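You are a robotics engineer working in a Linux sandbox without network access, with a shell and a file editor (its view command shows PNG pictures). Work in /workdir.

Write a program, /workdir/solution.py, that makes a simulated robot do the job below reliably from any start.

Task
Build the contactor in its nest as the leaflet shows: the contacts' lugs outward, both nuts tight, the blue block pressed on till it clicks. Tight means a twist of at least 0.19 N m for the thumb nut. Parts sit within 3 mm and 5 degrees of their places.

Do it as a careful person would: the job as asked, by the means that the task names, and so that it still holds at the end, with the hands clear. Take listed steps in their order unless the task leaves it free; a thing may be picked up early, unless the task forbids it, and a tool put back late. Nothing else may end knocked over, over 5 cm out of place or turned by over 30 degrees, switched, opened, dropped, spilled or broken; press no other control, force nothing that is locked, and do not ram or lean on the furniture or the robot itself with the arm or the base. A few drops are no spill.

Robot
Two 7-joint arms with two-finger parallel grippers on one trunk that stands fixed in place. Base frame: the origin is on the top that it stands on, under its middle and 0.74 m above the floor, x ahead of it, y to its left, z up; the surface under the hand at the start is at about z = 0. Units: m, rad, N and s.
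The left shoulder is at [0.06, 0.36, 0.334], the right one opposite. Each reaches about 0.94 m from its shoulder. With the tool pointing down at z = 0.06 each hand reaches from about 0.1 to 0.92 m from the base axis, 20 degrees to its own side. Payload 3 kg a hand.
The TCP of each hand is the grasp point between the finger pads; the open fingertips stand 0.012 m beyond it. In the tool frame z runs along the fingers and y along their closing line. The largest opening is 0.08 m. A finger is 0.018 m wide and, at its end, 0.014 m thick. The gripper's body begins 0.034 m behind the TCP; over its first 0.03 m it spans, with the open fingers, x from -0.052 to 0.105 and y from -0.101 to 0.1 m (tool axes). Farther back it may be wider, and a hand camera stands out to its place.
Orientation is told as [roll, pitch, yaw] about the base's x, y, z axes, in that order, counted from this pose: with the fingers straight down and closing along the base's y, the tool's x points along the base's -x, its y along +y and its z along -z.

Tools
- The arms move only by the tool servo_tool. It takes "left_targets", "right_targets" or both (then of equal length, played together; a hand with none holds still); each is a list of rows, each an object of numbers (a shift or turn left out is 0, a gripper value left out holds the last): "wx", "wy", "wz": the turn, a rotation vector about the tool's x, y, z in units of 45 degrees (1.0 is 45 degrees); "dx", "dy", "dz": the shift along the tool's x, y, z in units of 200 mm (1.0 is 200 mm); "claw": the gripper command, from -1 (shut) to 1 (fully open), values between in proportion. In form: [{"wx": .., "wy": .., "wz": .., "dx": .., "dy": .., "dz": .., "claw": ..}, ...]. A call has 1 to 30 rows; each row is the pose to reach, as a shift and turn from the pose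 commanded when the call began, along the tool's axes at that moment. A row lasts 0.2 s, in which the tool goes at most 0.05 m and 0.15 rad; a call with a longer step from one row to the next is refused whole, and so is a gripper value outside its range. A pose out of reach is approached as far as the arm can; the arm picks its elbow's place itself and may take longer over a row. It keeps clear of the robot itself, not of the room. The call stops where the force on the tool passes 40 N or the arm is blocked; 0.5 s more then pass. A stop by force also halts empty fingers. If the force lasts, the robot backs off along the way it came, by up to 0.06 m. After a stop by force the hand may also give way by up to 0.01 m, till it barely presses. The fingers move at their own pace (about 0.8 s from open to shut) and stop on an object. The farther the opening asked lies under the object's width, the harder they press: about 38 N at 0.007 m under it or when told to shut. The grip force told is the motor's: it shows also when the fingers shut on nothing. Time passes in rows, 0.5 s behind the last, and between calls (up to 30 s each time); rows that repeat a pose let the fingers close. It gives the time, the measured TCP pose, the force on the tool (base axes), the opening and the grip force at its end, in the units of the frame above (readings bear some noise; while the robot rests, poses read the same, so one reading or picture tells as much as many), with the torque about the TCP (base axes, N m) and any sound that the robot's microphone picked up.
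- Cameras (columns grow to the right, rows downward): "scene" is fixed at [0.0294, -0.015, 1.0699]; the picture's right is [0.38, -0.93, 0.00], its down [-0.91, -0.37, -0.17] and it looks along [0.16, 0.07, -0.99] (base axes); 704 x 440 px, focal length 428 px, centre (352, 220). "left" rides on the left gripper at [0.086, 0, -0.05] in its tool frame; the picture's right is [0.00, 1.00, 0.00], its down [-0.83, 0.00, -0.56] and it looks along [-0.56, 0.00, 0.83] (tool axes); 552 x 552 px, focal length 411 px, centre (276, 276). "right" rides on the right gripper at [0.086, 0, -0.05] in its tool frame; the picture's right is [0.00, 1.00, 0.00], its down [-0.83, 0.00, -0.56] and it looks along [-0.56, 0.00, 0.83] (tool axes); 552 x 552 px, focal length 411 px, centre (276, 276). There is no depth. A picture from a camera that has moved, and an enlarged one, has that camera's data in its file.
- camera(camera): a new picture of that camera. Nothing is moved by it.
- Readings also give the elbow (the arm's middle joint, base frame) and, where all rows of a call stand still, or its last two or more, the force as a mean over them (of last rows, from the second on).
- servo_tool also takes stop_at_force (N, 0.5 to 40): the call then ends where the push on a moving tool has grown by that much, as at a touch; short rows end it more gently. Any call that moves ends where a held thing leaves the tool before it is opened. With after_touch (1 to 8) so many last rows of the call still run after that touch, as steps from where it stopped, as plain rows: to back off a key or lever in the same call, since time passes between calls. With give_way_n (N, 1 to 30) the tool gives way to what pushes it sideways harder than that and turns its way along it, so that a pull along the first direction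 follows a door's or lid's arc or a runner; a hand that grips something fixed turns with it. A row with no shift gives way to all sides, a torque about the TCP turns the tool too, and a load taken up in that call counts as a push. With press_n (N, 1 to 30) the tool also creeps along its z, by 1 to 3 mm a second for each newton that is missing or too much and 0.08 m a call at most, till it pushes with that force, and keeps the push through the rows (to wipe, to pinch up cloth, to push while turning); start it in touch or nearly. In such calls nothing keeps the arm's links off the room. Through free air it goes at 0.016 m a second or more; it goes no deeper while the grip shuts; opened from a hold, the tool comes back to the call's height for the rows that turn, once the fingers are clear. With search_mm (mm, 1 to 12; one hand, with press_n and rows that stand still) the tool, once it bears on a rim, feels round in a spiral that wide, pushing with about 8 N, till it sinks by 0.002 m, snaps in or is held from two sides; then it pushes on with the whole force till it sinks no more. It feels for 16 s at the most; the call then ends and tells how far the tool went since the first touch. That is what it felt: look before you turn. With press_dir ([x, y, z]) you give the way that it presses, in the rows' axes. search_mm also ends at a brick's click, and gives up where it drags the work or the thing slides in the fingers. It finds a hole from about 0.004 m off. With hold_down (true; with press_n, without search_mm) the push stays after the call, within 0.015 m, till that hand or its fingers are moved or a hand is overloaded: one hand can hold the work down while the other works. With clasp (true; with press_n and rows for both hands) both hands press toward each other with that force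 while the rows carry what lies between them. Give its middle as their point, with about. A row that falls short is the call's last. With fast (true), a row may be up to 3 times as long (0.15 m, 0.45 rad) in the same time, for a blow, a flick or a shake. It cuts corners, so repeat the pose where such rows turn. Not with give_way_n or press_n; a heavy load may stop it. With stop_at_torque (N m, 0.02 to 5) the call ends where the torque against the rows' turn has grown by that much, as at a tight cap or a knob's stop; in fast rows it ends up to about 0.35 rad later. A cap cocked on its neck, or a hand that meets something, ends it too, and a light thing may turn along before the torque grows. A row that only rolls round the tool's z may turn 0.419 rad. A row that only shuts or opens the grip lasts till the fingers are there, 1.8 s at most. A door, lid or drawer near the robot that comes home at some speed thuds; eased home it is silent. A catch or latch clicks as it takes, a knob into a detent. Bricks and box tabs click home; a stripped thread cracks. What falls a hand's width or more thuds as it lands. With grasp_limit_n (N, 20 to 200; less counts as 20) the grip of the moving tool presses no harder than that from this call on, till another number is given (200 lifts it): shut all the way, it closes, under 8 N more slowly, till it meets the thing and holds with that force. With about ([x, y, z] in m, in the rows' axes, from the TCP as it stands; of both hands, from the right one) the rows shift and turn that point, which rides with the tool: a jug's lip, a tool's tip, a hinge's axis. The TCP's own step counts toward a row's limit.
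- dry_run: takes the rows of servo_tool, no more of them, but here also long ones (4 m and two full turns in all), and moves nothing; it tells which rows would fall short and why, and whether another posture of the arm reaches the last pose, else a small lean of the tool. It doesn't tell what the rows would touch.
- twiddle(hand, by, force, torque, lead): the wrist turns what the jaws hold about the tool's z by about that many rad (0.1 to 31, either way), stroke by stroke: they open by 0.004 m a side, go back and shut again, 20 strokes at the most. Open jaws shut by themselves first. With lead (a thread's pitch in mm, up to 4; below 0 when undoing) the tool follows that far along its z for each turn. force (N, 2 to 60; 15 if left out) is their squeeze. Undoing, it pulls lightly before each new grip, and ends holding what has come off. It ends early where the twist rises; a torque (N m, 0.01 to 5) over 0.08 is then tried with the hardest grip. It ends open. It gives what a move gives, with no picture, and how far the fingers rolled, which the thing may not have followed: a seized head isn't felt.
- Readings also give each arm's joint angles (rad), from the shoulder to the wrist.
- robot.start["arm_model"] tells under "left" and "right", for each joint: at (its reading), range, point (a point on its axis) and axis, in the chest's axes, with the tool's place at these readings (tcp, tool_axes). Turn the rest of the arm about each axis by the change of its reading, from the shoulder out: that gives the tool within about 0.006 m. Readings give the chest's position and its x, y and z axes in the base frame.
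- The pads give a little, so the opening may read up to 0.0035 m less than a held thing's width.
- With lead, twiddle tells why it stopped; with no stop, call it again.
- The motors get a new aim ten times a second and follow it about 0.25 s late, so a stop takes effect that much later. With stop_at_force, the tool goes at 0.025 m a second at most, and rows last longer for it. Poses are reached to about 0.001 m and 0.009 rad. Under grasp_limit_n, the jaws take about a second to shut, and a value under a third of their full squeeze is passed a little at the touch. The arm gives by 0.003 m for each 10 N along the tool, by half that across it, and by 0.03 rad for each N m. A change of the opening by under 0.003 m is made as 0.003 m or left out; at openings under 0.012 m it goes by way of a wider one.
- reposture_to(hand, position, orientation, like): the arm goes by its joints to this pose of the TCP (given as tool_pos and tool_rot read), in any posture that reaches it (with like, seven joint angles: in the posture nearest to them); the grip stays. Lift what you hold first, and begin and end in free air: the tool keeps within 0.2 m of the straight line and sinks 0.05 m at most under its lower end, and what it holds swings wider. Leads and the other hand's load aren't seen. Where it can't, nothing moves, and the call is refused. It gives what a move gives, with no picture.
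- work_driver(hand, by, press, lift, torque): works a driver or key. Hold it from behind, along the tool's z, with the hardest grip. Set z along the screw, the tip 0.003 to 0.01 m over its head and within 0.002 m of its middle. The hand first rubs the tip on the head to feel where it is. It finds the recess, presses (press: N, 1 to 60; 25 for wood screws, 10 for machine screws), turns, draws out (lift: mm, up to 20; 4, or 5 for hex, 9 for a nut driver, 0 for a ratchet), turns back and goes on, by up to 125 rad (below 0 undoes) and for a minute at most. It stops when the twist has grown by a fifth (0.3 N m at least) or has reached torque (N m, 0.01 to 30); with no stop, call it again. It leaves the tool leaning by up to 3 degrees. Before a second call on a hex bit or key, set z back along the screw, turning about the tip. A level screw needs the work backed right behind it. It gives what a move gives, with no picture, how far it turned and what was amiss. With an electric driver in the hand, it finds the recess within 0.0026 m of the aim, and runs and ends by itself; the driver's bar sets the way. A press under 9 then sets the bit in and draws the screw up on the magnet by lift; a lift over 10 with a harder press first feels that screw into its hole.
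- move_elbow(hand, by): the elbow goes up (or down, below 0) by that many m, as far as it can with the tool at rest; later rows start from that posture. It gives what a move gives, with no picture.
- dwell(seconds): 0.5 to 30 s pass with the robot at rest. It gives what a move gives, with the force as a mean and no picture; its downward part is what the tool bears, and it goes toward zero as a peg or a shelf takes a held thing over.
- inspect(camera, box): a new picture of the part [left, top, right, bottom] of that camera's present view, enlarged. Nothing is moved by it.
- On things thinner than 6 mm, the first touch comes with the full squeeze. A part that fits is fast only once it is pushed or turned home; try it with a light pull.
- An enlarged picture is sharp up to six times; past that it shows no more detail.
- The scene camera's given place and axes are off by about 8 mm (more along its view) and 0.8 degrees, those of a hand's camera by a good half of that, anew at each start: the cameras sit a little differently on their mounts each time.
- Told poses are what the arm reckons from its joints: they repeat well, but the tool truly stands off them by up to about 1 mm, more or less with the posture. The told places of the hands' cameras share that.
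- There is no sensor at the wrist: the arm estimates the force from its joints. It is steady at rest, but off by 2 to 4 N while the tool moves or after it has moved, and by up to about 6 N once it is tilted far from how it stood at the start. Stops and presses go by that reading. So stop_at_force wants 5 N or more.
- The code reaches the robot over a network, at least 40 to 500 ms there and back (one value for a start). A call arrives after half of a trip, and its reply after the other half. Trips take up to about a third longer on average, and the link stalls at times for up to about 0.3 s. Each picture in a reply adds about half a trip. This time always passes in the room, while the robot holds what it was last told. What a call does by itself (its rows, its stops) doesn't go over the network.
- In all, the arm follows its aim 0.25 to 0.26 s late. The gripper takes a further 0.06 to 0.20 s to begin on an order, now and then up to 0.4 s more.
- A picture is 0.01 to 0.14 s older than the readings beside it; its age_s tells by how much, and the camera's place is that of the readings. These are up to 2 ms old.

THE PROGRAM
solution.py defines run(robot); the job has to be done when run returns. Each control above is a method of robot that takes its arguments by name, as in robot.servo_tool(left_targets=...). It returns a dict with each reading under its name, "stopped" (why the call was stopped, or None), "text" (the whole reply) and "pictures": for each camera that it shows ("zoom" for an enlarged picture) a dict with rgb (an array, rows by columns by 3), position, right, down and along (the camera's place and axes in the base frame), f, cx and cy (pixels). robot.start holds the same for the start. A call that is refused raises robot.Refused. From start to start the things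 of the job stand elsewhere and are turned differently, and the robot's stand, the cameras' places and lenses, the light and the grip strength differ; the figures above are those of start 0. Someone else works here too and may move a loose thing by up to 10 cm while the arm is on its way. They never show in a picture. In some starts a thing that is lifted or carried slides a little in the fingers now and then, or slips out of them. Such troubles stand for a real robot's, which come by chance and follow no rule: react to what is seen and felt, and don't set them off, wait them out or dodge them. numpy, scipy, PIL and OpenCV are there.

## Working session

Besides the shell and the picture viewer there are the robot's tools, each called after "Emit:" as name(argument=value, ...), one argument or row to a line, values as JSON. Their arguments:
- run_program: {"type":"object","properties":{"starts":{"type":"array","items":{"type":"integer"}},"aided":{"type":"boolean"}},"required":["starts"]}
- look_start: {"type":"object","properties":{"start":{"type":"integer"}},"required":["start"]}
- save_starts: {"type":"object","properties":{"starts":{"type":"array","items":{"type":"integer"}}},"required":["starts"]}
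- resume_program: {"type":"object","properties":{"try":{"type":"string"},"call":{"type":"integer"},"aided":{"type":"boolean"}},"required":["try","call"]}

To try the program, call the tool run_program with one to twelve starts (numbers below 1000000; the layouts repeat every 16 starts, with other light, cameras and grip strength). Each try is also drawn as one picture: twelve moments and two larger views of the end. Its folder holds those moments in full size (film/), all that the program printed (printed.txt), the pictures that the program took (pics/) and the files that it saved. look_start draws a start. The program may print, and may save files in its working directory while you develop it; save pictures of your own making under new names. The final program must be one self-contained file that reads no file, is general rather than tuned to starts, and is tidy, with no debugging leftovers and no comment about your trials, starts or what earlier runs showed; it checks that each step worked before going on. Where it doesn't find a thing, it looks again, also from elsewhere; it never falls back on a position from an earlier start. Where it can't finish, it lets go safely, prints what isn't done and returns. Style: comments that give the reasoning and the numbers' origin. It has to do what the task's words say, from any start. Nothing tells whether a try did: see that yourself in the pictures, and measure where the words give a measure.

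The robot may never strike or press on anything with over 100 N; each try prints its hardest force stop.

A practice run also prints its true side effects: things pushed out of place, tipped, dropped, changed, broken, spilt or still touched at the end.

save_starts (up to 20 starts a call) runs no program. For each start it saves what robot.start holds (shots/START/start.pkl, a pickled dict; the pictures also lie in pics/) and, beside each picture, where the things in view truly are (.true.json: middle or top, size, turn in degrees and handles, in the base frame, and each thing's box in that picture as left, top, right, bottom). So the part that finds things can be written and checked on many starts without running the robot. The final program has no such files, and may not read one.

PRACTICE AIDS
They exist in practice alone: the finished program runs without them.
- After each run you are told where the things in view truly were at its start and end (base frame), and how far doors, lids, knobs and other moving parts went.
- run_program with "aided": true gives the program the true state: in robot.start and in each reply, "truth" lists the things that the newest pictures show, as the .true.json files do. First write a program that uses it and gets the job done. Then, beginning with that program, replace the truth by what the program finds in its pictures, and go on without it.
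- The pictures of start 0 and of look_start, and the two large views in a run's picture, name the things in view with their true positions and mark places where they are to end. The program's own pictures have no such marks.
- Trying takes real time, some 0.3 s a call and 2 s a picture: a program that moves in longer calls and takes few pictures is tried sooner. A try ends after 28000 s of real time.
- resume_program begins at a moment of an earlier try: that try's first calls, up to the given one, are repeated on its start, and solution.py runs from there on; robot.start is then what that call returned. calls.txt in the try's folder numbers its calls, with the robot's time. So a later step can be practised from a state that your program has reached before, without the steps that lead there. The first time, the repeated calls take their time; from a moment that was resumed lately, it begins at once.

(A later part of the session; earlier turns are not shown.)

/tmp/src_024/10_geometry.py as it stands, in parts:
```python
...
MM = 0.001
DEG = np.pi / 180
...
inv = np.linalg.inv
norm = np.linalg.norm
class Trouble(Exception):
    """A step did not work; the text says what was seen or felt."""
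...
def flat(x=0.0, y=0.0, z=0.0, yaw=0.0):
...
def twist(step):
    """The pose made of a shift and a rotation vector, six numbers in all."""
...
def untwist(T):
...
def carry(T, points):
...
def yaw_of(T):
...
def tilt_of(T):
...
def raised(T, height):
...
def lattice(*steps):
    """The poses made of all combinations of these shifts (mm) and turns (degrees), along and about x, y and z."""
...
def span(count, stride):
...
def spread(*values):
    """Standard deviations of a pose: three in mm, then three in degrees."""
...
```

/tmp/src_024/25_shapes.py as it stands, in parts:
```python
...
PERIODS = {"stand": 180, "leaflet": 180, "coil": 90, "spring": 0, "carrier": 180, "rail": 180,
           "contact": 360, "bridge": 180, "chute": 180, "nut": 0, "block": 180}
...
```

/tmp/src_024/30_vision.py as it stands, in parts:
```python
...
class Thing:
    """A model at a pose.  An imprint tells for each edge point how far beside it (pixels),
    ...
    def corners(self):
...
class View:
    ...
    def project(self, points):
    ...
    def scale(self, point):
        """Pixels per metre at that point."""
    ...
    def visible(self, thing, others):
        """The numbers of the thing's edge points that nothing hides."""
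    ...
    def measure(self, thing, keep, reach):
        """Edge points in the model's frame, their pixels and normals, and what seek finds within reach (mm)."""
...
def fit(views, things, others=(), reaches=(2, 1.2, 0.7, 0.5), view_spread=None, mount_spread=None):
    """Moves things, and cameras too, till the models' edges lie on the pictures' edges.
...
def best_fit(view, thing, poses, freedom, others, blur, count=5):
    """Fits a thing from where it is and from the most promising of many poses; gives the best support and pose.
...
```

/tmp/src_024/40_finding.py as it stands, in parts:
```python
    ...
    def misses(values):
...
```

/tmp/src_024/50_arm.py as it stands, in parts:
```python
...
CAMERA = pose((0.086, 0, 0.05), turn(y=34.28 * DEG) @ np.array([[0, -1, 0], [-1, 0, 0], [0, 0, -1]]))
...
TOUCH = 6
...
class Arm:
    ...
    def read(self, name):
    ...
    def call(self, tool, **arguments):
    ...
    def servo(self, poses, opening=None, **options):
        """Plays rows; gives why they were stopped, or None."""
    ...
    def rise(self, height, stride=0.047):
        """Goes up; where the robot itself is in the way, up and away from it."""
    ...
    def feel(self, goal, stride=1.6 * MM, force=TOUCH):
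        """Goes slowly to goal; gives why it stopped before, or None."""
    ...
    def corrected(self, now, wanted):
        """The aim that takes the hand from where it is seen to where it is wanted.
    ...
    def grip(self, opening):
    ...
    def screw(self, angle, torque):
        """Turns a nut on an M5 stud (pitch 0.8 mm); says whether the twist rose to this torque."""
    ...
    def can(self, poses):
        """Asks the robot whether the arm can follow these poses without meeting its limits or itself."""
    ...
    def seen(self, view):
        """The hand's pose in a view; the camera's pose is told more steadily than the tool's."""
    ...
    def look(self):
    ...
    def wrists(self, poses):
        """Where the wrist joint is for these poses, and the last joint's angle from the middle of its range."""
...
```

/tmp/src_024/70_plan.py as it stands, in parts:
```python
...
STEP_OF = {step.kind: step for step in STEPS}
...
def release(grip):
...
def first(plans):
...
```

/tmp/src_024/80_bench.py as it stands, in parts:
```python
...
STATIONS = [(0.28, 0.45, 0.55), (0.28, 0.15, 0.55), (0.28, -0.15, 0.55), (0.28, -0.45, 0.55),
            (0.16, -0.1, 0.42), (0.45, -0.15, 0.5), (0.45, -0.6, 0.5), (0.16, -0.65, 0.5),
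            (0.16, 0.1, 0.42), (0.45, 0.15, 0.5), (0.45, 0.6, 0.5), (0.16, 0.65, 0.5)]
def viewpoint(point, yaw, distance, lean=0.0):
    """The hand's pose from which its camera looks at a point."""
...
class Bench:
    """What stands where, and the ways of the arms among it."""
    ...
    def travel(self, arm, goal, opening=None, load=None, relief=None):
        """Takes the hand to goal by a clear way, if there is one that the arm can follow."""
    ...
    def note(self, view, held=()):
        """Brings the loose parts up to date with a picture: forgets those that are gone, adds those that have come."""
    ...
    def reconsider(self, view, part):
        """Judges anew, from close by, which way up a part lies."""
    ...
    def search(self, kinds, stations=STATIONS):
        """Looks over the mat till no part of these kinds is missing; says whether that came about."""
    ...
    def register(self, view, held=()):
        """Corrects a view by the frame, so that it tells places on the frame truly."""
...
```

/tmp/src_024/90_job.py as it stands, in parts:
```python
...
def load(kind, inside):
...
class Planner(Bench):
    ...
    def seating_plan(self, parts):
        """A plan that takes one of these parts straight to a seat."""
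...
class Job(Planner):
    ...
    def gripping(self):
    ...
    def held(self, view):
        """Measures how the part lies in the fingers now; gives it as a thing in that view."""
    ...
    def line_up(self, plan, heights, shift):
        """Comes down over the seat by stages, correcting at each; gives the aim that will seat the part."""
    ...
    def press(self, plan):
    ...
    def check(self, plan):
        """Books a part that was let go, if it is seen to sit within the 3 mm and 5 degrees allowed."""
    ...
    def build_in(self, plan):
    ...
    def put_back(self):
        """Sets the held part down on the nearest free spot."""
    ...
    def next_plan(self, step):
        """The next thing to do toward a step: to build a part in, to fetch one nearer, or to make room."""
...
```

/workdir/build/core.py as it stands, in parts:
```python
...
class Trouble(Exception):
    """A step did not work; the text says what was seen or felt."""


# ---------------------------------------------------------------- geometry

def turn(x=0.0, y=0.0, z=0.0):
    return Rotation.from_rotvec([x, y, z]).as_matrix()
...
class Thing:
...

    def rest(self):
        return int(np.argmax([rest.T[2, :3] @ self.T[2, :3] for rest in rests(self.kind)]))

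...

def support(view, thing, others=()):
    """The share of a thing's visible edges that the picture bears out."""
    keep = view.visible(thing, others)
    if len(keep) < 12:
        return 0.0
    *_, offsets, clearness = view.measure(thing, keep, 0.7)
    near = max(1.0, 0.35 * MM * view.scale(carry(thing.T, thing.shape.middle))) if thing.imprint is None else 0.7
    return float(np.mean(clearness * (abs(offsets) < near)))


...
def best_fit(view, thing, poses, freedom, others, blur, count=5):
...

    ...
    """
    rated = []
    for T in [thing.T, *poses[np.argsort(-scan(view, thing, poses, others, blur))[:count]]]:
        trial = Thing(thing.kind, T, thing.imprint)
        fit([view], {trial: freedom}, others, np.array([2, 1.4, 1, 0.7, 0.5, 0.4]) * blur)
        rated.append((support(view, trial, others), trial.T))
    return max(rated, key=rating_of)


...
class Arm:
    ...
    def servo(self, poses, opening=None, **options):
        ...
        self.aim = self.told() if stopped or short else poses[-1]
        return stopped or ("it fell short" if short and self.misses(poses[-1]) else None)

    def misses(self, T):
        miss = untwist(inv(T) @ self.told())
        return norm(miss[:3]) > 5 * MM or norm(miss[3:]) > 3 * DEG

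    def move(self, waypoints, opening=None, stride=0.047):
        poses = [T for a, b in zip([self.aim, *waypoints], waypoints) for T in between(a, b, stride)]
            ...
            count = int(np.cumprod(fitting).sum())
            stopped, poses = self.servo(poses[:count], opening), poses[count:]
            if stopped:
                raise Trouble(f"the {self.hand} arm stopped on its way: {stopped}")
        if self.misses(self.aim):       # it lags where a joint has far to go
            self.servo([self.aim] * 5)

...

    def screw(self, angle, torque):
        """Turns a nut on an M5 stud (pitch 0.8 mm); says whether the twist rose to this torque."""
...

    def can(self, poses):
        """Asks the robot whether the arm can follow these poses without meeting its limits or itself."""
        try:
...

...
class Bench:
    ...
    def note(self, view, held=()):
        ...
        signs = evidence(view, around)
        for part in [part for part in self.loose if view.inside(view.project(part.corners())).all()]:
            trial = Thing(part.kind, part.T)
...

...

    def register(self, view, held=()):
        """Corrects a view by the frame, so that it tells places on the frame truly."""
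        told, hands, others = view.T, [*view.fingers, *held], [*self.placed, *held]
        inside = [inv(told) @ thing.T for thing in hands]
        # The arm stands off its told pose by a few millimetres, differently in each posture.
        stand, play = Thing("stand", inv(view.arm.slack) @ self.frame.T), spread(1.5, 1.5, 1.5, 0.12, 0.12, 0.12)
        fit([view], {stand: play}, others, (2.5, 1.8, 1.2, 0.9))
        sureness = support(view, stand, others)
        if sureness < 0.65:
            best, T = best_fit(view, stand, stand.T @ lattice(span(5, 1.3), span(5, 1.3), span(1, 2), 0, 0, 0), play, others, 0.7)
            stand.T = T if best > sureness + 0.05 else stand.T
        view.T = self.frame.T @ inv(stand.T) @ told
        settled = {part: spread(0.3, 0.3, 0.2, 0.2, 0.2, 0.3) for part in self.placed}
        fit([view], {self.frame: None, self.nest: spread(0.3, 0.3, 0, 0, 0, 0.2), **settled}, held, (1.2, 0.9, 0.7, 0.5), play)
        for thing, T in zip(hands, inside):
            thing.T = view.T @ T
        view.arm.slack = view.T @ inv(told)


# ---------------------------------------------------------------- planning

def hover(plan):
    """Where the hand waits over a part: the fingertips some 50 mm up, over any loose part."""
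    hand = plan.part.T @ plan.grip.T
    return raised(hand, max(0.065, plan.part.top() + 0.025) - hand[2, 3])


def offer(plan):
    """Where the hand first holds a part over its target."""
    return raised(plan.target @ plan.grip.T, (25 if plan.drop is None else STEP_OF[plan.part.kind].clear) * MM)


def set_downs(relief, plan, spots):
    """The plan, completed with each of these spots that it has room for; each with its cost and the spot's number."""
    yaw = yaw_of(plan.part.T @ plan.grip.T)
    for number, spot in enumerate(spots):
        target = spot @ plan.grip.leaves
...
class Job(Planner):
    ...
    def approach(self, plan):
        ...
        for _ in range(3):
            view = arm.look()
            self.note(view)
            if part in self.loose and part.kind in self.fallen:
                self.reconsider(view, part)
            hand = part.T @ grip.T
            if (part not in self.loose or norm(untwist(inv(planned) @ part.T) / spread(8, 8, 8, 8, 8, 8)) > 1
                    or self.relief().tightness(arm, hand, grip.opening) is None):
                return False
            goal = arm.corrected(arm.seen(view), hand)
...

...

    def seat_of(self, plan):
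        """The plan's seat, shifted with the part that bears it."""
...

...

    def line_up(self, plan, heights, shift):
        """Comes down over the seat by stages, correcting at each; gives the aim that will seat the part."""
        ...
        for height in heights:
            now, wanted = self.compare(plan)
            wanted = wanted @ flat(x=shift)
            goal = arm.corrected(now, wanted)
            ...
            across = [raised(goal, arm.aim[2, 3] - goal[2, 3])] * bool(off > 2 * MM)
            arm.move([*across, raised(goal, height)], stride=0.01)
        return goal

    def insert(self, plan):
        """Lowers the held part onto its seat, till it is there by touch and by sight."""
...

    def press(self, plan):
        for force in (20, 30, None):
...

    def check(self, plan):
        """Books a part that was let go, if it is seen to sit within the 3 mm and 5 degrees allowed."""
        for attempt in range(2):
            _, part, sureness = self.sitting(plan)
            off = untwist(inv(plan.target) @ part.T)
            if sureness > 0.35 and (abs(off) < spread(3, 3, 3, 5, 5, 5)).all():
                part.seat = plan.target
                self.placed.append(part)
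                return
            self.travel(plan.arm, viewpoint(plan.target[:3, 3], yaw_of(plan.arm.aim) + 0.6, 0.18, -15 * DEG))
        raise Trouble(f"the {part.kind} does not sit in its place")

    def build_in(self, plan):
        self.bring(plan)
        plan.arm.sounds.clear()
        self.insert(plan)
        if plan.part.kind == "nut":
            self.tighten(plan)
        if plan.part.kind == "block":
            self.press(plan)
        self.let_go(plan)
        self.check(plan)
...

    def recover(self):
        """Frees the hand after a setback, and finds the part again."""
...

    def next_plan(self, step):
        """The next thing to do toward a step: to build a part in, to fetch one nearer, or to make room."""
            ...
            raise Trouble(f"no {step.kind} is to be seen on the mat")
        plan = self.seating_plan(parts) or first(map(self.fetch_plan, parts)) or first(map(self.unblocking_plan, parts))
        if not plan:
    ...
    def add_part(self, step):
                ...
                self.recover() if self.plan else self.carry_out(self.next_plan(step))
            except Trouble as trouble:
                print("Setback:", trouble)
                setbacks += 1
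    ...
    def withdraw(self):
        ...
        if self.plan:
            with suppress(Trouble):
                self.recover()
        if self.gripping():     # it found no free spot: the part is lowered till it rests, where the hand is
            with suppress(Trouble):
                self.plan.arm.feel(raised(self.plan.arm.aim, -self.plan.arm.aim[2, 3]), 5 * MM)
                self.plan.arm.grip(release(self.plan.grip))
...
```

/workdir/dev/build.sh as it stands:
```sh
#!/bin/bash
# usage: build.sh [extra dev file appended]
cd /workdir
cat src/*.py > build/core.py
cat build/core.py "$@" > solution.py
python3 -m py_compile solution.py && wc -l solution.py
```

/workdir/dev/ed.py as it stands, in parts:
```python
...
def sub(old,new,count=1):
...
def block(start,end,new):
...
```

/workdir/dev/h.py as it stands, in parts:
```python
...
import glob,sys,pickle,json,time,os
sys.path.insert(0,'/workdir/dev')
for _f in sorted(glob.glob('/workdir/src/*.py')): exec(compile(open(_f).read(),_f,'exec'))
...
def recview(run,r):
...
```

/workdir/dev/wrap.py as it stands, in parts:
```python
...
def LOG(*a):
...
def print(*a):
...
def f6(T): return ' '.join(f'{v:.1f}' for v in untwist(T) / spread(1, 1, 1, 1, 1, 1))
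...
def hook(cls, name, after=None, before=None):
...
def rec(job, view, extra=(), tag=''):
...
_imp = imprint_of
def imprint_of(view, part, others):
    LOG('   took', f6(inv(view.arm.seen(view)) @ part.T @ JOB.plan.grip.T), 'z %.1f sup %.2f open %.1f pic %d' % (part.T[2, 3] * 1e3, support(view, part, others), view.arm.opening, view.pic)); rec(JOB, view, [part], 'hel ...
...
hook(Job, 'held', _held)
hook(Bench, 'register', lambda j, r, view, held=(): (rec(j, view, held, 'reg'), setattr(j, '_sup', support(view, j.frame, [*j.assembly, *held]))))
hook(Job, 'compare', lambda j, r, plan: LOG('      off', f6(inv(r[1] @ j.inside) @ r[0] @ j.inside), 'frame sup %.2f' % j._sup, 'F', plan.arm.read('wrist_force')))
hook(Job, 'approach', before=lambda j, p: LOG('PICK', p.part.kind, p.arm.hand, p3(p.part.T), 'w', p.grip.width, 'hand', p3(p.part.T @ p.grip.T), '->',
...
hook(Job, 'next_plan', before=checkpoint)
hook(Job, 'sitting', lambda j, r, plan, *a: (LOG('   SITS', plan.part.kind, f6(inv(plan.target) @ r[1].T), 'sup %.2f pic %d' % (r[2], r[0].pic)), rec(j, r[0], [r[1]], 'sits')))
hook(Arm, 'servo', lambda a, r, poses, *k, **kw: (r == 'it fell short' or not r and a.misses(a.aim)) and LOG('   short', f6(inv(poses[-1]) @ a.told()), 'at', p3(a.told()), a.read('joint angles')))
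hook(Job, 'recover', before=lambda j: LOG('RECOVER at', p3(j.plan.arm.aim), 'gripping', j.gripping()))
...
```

```bash
cd /workdir && cat > /tmp/p1.py <<'EOF'
import sys; sys.path.insert(0,'/workdir/dev')
from ed import *
sub('''    """A step did not work; the text says what was seen or felt."""
''','''    """A step did not work; the text says what was seen or felt."""


class DeadEnd(Trouble):
    """A step did not work, and cannot be begun anew."""
''')
block('def support(view, thing, others=()):','def imprint_of(','''def borne_out(view, thing, others):
    """For each visible edge point of a thing, how clearly the picture shows an edge just there (0 to 1)."""
    keep = view.visible(thing, others)
    if len(keep) == 0:
        return np.zeros(0)
    *_, offsets, clearness = view.measure(thing, keep, 0.7)
    near = max(1.0, 0.35 * MM * view.scale(carry(thing.T, thing.shape.middle))) if thing.imprint is None else 0.7
    return clearness * (abs(offsets) < near)


def support(view, thing, others=()):
    """The share of a thing's visible edges that the picture bears out: some 0.8 at the true pose, 0.3 at a false one."""
    marks = borne_out(view, thing, others)
    return float(marks.mean()) if len(marks) >= 12 else 0.0


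''')
sub("trial = Thing(thing.kind, T, thing.imprint)\n        fit([view], {trial: freedom}","trial = Thing(thing.kind, T, thing.imprint)\n        fit([view], {trial: freedom}")
block('    def register(self, view, held=()):',None,'''    def register(self, view, held=()):
        """Corrects a view by the assembly, so that it tells places on the frame truly; gives the assembly's support."""
        told, riders, landmarks = view.T, [*view.fingers, *held], self.assembly
        inside, everything = [inv(told) @ thing.T for thing in riders], [*landmarks, *held]
        # The arm stands off its told pose by a few millimetres, differently in each posture.
        play = spread(1.5, 1.5, 1.5, 0.12, 0.12, 0.12)

        def place(T):
            view.T = T
            for thing, relative in zip(riders, inside):
                thing.T = T @ relative

        def aligned(T):
            place(T)
            fit([view], dict.fromkeys(landmarks), held, (2.5, 1.8, 1.2, 0.9), play)
            marks = np.concatenate([borne_out(view, thing, everything) for thing in landmarks])
            return marks.sum() / max(len(marks), 100), view.T

        sureness, T = aligned(view.arm.slack @ told)
        if sureness < 0.65:
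            place(told)
            plainest = max(landmarks, key=lambda thing: len(view.visible(thing, everything)))
            poses = plainest.T @ lattice(span(5, 1.3), span(5, 1.3), span(1, 2), 0, 0, 0)
            sighting = best_fit(view, plainest, poses, play, [thing for thing in everything if thing is not plainest], 0.7)[1]
            sureness, T = max((sureness, T), aligned(plainest.T @ inv(sighting) @ told), key=rating_of)
        if sureness > 0.45:
            place(T)
            settled = {part: spread(0.3, 0.3, 0.2, 0.2, 0.2, 0.3) for part in self.placed}
            fit([view], {self.frame: None, self.nest: spread(0.3, 0.3, 0, 0, 0, 0.2), **settled}, held,
                (1.2, 0.9, 0.7, 0.5), play)
            view.arm.slack = view.T @ inv(told)
        place(view.arm.slack @ told)
        return sureness


''')
# arm
sub('''    def misses(self, T):
        miss = untwist(inv(T) @ self.told())
        return norm(miss[:3]) > 5 * MM or norm(miss[3:]) > 3 * DEG

    def move(self, waypoints, opening=None, stride=0.047):''','''    def miss(self, T):
        """How far the hand is off a pose, in mm; 0.6 degrees count as one."""
        step = untwist(inv(T) @ self.told())
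        return max(norm(step[:3]) / MM, norm(step[3:]) / (0.6 * DEG))

    def move(self, waypoints, opening=None, stride=0.047, **options):''')
sub('''if short and self.misses(poses[-1]) else None)''','''if short and self.miss(poses[-1]) > 5 else None)''')
sub("self.servo(poses[:count], opening), poses[count:]","self.servo(poses[:count], opening, **options), poses[count:]")
sub('''        if self.misses(self.aim):       # it lags where a joint has far to go
''','''        if self.miss(self.aim) > 1.7:       # it lags where a joint has far to go
''')
block('    def screw(self, angle, torque):','    def can(','''    def screw(self, angle, torque, squeeze):
        """Turns a nut on an M5 stud (pitch 0.8 mm); says whether the twist rose to this torque."""
        self.call("twiddle", hand=self.hand, by=angle, force=squeeze, torque=torque, lead=np.copysign(0.8, angle))
        self.aim = self.told()
        return "rose to the torque" in str(self.reply["stopped"])

''')
sub("not r and a.misses(a.aim))","not r and a.miss(a.aim) > 1.7 and not kw.get('press_n'))")
# job
block('    def seat_of(self, plan):','    def line_up(','''    def base_of(self, plan):
        """The part that bears the plan's seat; None where the frame does."""
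        bases = [part for part in self.placed if part.kind == STEP_OF[plan.part.kind].base]
        return min(bases, key=lambda part: norm(part.T[:3, 3] - plan.target[:3, 3]), default=None)

    def seat_of(self, plan):
        base = self.base_of(plan)
        return flat(*base.T[:3, 3], yaw_of(base.T)) @ inv(base.seat) @ plan.target if base else plan.target

    def compare(self, plan):
        """Looks; gives the view, the hand's pose, and the pose that would seat its part."""
        view = plan.arm.look()
        if self.register(view, [Thing(plan.part.kind, plan.arm.seen(view) @ self.inside)]) < 0.3:
            raise Trouble("the frame is not to be seen where it stood")
        self.held(view)
        if tilt_of(self.inside) > 10 * DEG:     # the fingers would no longer fit in beside the seat
            raise Trouble(f"the {plan.part.kind} hangs askew in the fingers")
        return view, plan.arm.seen(view), self.seat_of(plan) @ inv(self.inside)

''')
sub("            now, wanted = self.compare(plan)\n            wanted = wanted @ flat(x=shift)","            _, now, wanted = self.compare(plan)\n            wanted = wanted @ flat(x=shift)")
sub("arm.move([*across, raised(goal, height)], stride=0.01)","arm.move([*across, raised(goal, height)], stride=0.01, stop_at_force=2 * TOUCH)")
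block('    def insert(self, plan):','    def press(self, plan):','''    def lower(self, plan, goal):
        """Goes down toward the seat by touch; gives how far the part is then seen to be over it."""
        step = STEP_OF[plan.part.kind]
        # The carrier rocks on its spring too lightly to be felt.  So a bridge first goes
        # just past its post's tip, and only goes on if the carrier is seen to have stayed put.
        rocks = step.base == "carrier"
        for height in [(step.entry - 4) * MM] * rocks + [plan.drop or -1 * MM]:
            stopped = plan.arm.feel(raised(goal, height))
            view, now, wanted = self.compare(plan)
            if rocks and support(view, self.base_of(plan), [*self.assembly, Thing(step.kind, now @ self.inside)]) < 0.45:
                return step.entry * MM
            if stopped:
                break
        return (now @ self.inside - wanted @ self.inside)[2, 3]

    def insert(self, plan):
        """Brings the held part onto its seat, till it is there by touch and by sight."""
        arm, step = plan.arm, STEP_OF[plan.part.kind]
        over = (step.entry + 2.5) * MM
        # A nut rests on the first turn of the thread, 4.5 mm up; the block on its catch, 1 mm up.
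        enough = {"nut": 7, "block": 2.5}.get(step.kind, 1.5) * MM + plan.drop
        # The camera is least sure along its own view, so later tries are shifted that way.
        for attempt, shift in enumerate((0, 0, 1, -1)):
            goal = self.line_up(plan, [over + 5 * MM] * (attempt == 0) + [over] * 4, shift * MM)
            left = self.lower(plan, goal)
            if left < enough:
                return
            arm.rise(goal[2, 3] + over - arm.aim[2, 3], 5 * MM)
        raise Trouble(f"the {step.kind} stops {left / MM:.0f} mm over its seat")

    def sitting(self, plan, heights):
        """Looks at a part that was let go at its seat.  Gives the view, and its support and pose at each of these heights."""
        view, kind = plan.arm.look(), plan.part.kind
        self.register(view, [Thing(kind, self.seat_of(plan))])
        # Its pin or walls leave a part about 0.6 mm of play.
        freedom, found = spread(0.6, 0.6, 0.3, 0.7, 0.7, 2 * bool(PERIODS[kind])), []
        for height in heights:
            part = Thing(kind, raised(self.seat_of(plan), height * MM))
            poses = part.T @ lattice(span(1, 0.8), span(1, 0.8), 0, 0, 0, 0)
            found.append(best_fit(view, part, poses, freedom, self.assembly, 0.5, 3))
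        return view, found

    def centre_on_nut(self, plan):
        """Sets the open fingers level with the nut again, and round its axis; gives its height over the seat."""
        arm = plan.arm
        for _ in range(3):
            view, found = self.sitting(plan, range(7))
            sureness, T = max(found, key=rating_of)
            if sureness > 0.5:
                hand = arm.seen(view)
                arm.move([arm.corrected(hand, flat(*T[:2, 3], T[2, 3] + plan.grip.T[2, 3], yaw_of(hand)))])
                return T[2, 3] - plan.target[2, 3]
            # The wrist turns toward the middle of its range, for a look from another side.
            arm.move([arm.aim @ flat(yaw=-0.7 * arm.side * np.sign(arm.wrists(arm.aim[None])[1][0]))])
        raise DeadEnd("a nut is not to be seen on its stud")

    def run_down(self, plan):
        """Runs the nut down its stud with a light twist."""
        arm, off_centre, self.inside = plan.arm, abs(self.inside[0, 3]), None
        if off_centre > 1.5 * MM:
            arm.grip(plan.grip.opening)
            self.centre_on_nut(plan)
        for _ in range(10):     # the thread takes 35 rad, and a call ends after some 15
            bound = arm.screw(31, 0.08, 15)
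            down = self.centre_on_nut(plan) < 2 * MM
            if bound and down:
                return
            if bound:           # it has caught askew
                arm.screw(-4, 0.3, 60)
        raise DeadEnd("a nut does not run down its stud")

    def tighten(self, plan):
        """Twists with the hardest grip till the wrist has twice felt well over the 0.19 N m asked."""
        felt = 0
        # The pads slip near 0.4 N m; a weak grip may have to do with less than 0.3.
        for torque in (0.3, 0.3, 0.3, 0.3, 0.26, 0.26, 0.26, 0.23, 0.23, 0.23):
            felt += plan.arm.screw(2, torque, 60)
            if felt == 2:
                return
            self.centre_on_nut(plan)
        raise DeadEnd("a nut does not get tight")

''')
block('    def check(self, plan):','    def build_in(','''    def check(self, plan):
        """Books a part that was let go, if it is seen to sit; one that hangs higher on its pin is loose again."""
        arm, kind, perched = plan.arm, plan.part.kind, []
        for roll in (0.6, -1.2, 2, None):
            (sureness, T), *higher = self.sitting(plan, (0, 3.5, 6, 9, 12))[1]
            perched.append(max(higher, key=rating_of))
            # The spring's bright wire shows its edges poorly.
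            if sureness > max(0.45 if kind == "spring" else 0.55, perched[-1][0] - 0.05):
                part = Thing(kind, T)
                part.seat = plan.target
                self.placed.append(part)
                return
            if roll:
                self.travel(arm, viewpoint(plan.target[:3, 3], yaw_of(arm.aim) + roll, 0.18, -15 * DEG))
        if kind in ("nut", "block"):
            raise DeadEnd(f"the {kind} is fast, but not to be seen in its place")
        sureness, T = max(perched, key=rating_of)
        self.loose += [Thing(kind, T)] * (sureness > 0.55)
        raise Trouble(f"the {kind} does not sit in its place")

''')
sub('''            self.tighten(plan)
''','''            self.run_down(plan)
            self.tighten(plan)
''')
sub('''            except Trouble as trouble:
                print("Setback:", trouble)''','''            except DeadEnd:
                raise
            except Trouble as trouble:
                print("Setback:", trouble)''')
block('    def recover(self):','    def next_plan(','''    def back_off(self):
        """Takes the hand up clear after a setback; fingers that hold nothing open first."""
        arm = self.plan.arm
        if not self.gripping():
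            self.inside = None
            arm.grip(max(arm.opening, release(self.plan.grip)))
        over_frame = norm(arm.aim[:2, 3] - self.frame.T[:2, 3]) < 0.1
        arm.rise(max(0.0, (0.17 if over_frame else 0.07) - arm.aim[2, 3]), 0.01)

    def recover(self):
        """Frees the hand after a setback, and finds the part again."""
        plan, arm = self.plan, self.plan.arm
        self.failures[arm, plan.grip.T.tobytes()] += 1
        self.back_off()
        if self.gripping():
            self.put_back()
        else:
            self.fallen.add(plan.part.kind)
            self.loose = [part for part in self.loose if part is not plan.part or part.perched()]
            self.note(arm.look())
            self.search([plan.part.kind], [(max(arm.aim[0, 3], 0.16), arm.aim[1, 3], 0.35), *STATIONS])
        self.plan = None

''')
sub('''            with suppress(Trouble):
                self.recover()
''','''            with suppress(Trouble):
                self.back_off()
                if self.gripping():
                    self.put_back()
''')
sub('''    def rest(self):
''','''    def perched(self):
        """Whether it lies on the assembly, and not on the mat."""
        return self.corners()[:, 2].min() > 8 * MM

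    def rest(self):
''')
sub('''        plan = self.seating_plan(parts) or first(''','''        parts = [part for part in parts if part.perched()] or parts
        plan = self.seating_plan(parts) or first(''')
sub('''            view = arm.look()
            self.note(view)
            if part in self.loose and part.kind in self.fallen:
                self.reconsider(view, part)
''','''            view = arm.look()
            if part.perched():
                self.register(view, [Thing(part.kind, part.T)])
            else:
                self.note(view)
                if part in self.loose and part.kind in self.fallen:
                    self.reconsider(view, part)
''')
sub('''        view = arm.look()
        hand = arm.seen(view)
        ground =''','''        view = arm.look()
        if plan.part.perched():
            self.register(view, [Thing(kind, plan.part.T)])
        hand = arm.seen(view)
        ground =''')
sub('''for part in [part for part in self.loose if view.inside(view.project(part.corners())).all()]:''',
    '''for part in [part for part in self.loose if view.inside(view.project(part.corners())).all() and not part.perched()]:''')
# wrapper
sub("(rec(j, view, held, 'reg'), setattr(j, '_sup', support(view, j.frame, [*j.assembly, *held])))","(rec(j, view, held, 'reg'), setattr(j, '_sup', r), r < 0.6 and LOG('   poor reg %.2f pic %d' % (r, view.pic)))")
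sub("f6(inv(r[1] @ j.inside) @ r[0] @ j.inside)","f6(inv(r[2] @ j.inside) @ r[1] @ j.inside)")
block("hook(Job, 'sitting'","hook(Arm, 'servo'",'''def _sits(j, r, plan, heights):
    T = max(r[1], key=rating_of)[1] if len(heights) > 5 else r[1][0][1]
    LOG('   SITS', plan.part.kind, f6(inv(plan.target) @ T), 'sup', *('%.2f' % s for s, _ in r[1]), 'pic', r[0].pic); rec(j, r[0], [Thing(plan.part.kind, T)], 'sits')
hook(Job, 'sitting', _sits)
hook(Job, 'lower', lambda j, r, plan, goal: LOG('   left %.1f' % (r * 1e3)))
''')
EOF
python3 /tmp/p1.py && dev/build.sh dev/wrap.py dev/opt.py && cat > dev/t_reg.py <<'EOF'
exec(open('/workdir/dev/h.py').read())
class A: slack=np.eye(4)
for run,pics in (('024_start8',[193,192]),('024_start6',[235,234]),('024_start7',[186,187,188,189,190]),('024_start14',[152,151,38,39,61,67,74])):
    run='/workdir/runs/'+run; REC=pickle.load(open(run+'/rec.pkl','rb'))
    st=pickle.load(open(sorted(glob.glob(run+'/state/*.pkl'))[0],'rb'))
    for pic in pics:
        r=[r for r in REC if r['pic']==pic and r['tag']=='reg'][0]
        prev=[q for q in REC if q['pic']<pic and q['tag']=='reg' and q['hand']==r['hand']]
        mount=st['arms'][r['hand']=='right']['mount']
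        v=recview(run,r); old=v.T; v.T=v.told@mount; v.arm=A(); v.arm.slack=np.eye(4)
        hand=v.T@inv(CAMERA@mount); v.fingers[0].T=hand
        th=[Thing(*t) for t in r['things']]; held=th[:r['n']]
        for t in held: t.T=v.T@inv(old)@t.T
        b=Bench.__new__(Bench); rest=th[r['n']:]
        b.frame,b.nest=rest[:2]; b.placed=[t for t in rest[2:] if t.T[2,3]>0.008]
        t0=time.time(); s=b.register(v,held)
        print(run[-8:],pic,'sup %.2f'%s,'slack',f6(inv(hand)@v.arm.slack@hand),'| vs old',f6(inv(old)@v.T),'t %.1f'%(time.time()-t0))
EOF
python3 dev/t_reg.py
```

```text
2081 solution.py
4_start8 193 sup 0.68 slack 0.5 1.3 0.2 -0.3 0.1 -0.2 | vs old 5.8 8.4 2.1 0.3 0.1 0.4 t 0.4
4_start8 192 sup 0.76 slack -1.1 -0.2 -0.2 -0.1 -0.4 0.0 | vs old 0.1 -0.1 0.1 -0.0 -0.0 -0.0 t 0.3
4_start6 235 sup 0.54 slack -0.4 -0.0 -0.6 -1.0 -0.0 -0.3 | vs old 4.7 8.0 1.2 0.2 0.7 0.9 t 0.8
4_start6 234 sup 0.77 slack 1.3 -0.2 -1.3 -0.1 -0.0 -0.0 | vs old 0.1 -0.1 0.1 -0.0 -0.0 0.0 t 0.4
4_start7 186 sup 0.85 slack 0.9 0.4 -0.3 -0.1 0.1 0.2 | vs old -0.1 0.0 0.0 0.0 0.0 0.0 t 0.4
4_start7 187 sup 0.74 slack 0.7 0.6 -0.7 0.1 -0.2 0.2 | vs old -5.1 1.6 5.7 0.4 -0.1 -0.1 t 0.3
4_start7 188 sup 0.73 slack 0.6 0.5 -0.5 -0.0 -0.1 0.2 | vs old -8.5 -4.0 6.6 0.2 0.0 -0.1 t 0.3
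4_start7 189 sup 0.60 slack -0.3 -4.3 -2.3 2.0 -0.6 0.3 | vs old -1.1 -2.7 4.9 0.8 -1.6 -1.3 t 0.8
4_start7 190 sup 0.38 slack 0.0 0.0 -0.0 0.0 0.0 -0.0 | vs old -6.9 -4.1 2.2 0.1 0.0 0.2 t 0.7
_start14 152 sup 0.69 slack -1.2 -0.3 -1.0 -0.1 -0.1 -0.1 | vs old 0.0 0.1 -0.0 0.0 0.0 -0.0 t 0.4
_start14 151 sup 0.78 slack -1.0 -0.0 -0.7 -0.1 -0.1 -0.1 | vs old 0.1 0.0 -0.0 0.0 -0.0 0.0 t 0.3
_start14 38 sup 0.74 slack 0.6 -1.5 -0.4 -0.1 0.0 0.7 | vs old 0.0 -0.0 -0.0 -0.0 -0.0 0.0 t 0.0
_start14 39 sup 0.69 slack 0.7 -1.6 -0.3 -0.0 0.0 0.7 | vs old 0.0 -0.0 -0.0 -0.0 -0.0 0.0 t 0.1
_start14 61 sup 0.80 slack -1.2 -1.8 -0.8 0.0 0.0 0.7 | vs old 0.0 -0.1 0.1 -0.0 -0.0 0.0 t 0.1
_start14 67 sup 0.72 slack 0.5 -1.8 -0.3 -0.0 -0.1 0.7 | vs old -0.0 0.0 -0.0 0.0 0.0 0.0 t 0.1
_start14 74 sup 0.76 slack 2.0 0.8 -0.6 0.0 -0.0 0.6 | vs old 0.1 -0.0 0.0 -0.0 -0.0 -0.0 t 0.1
```

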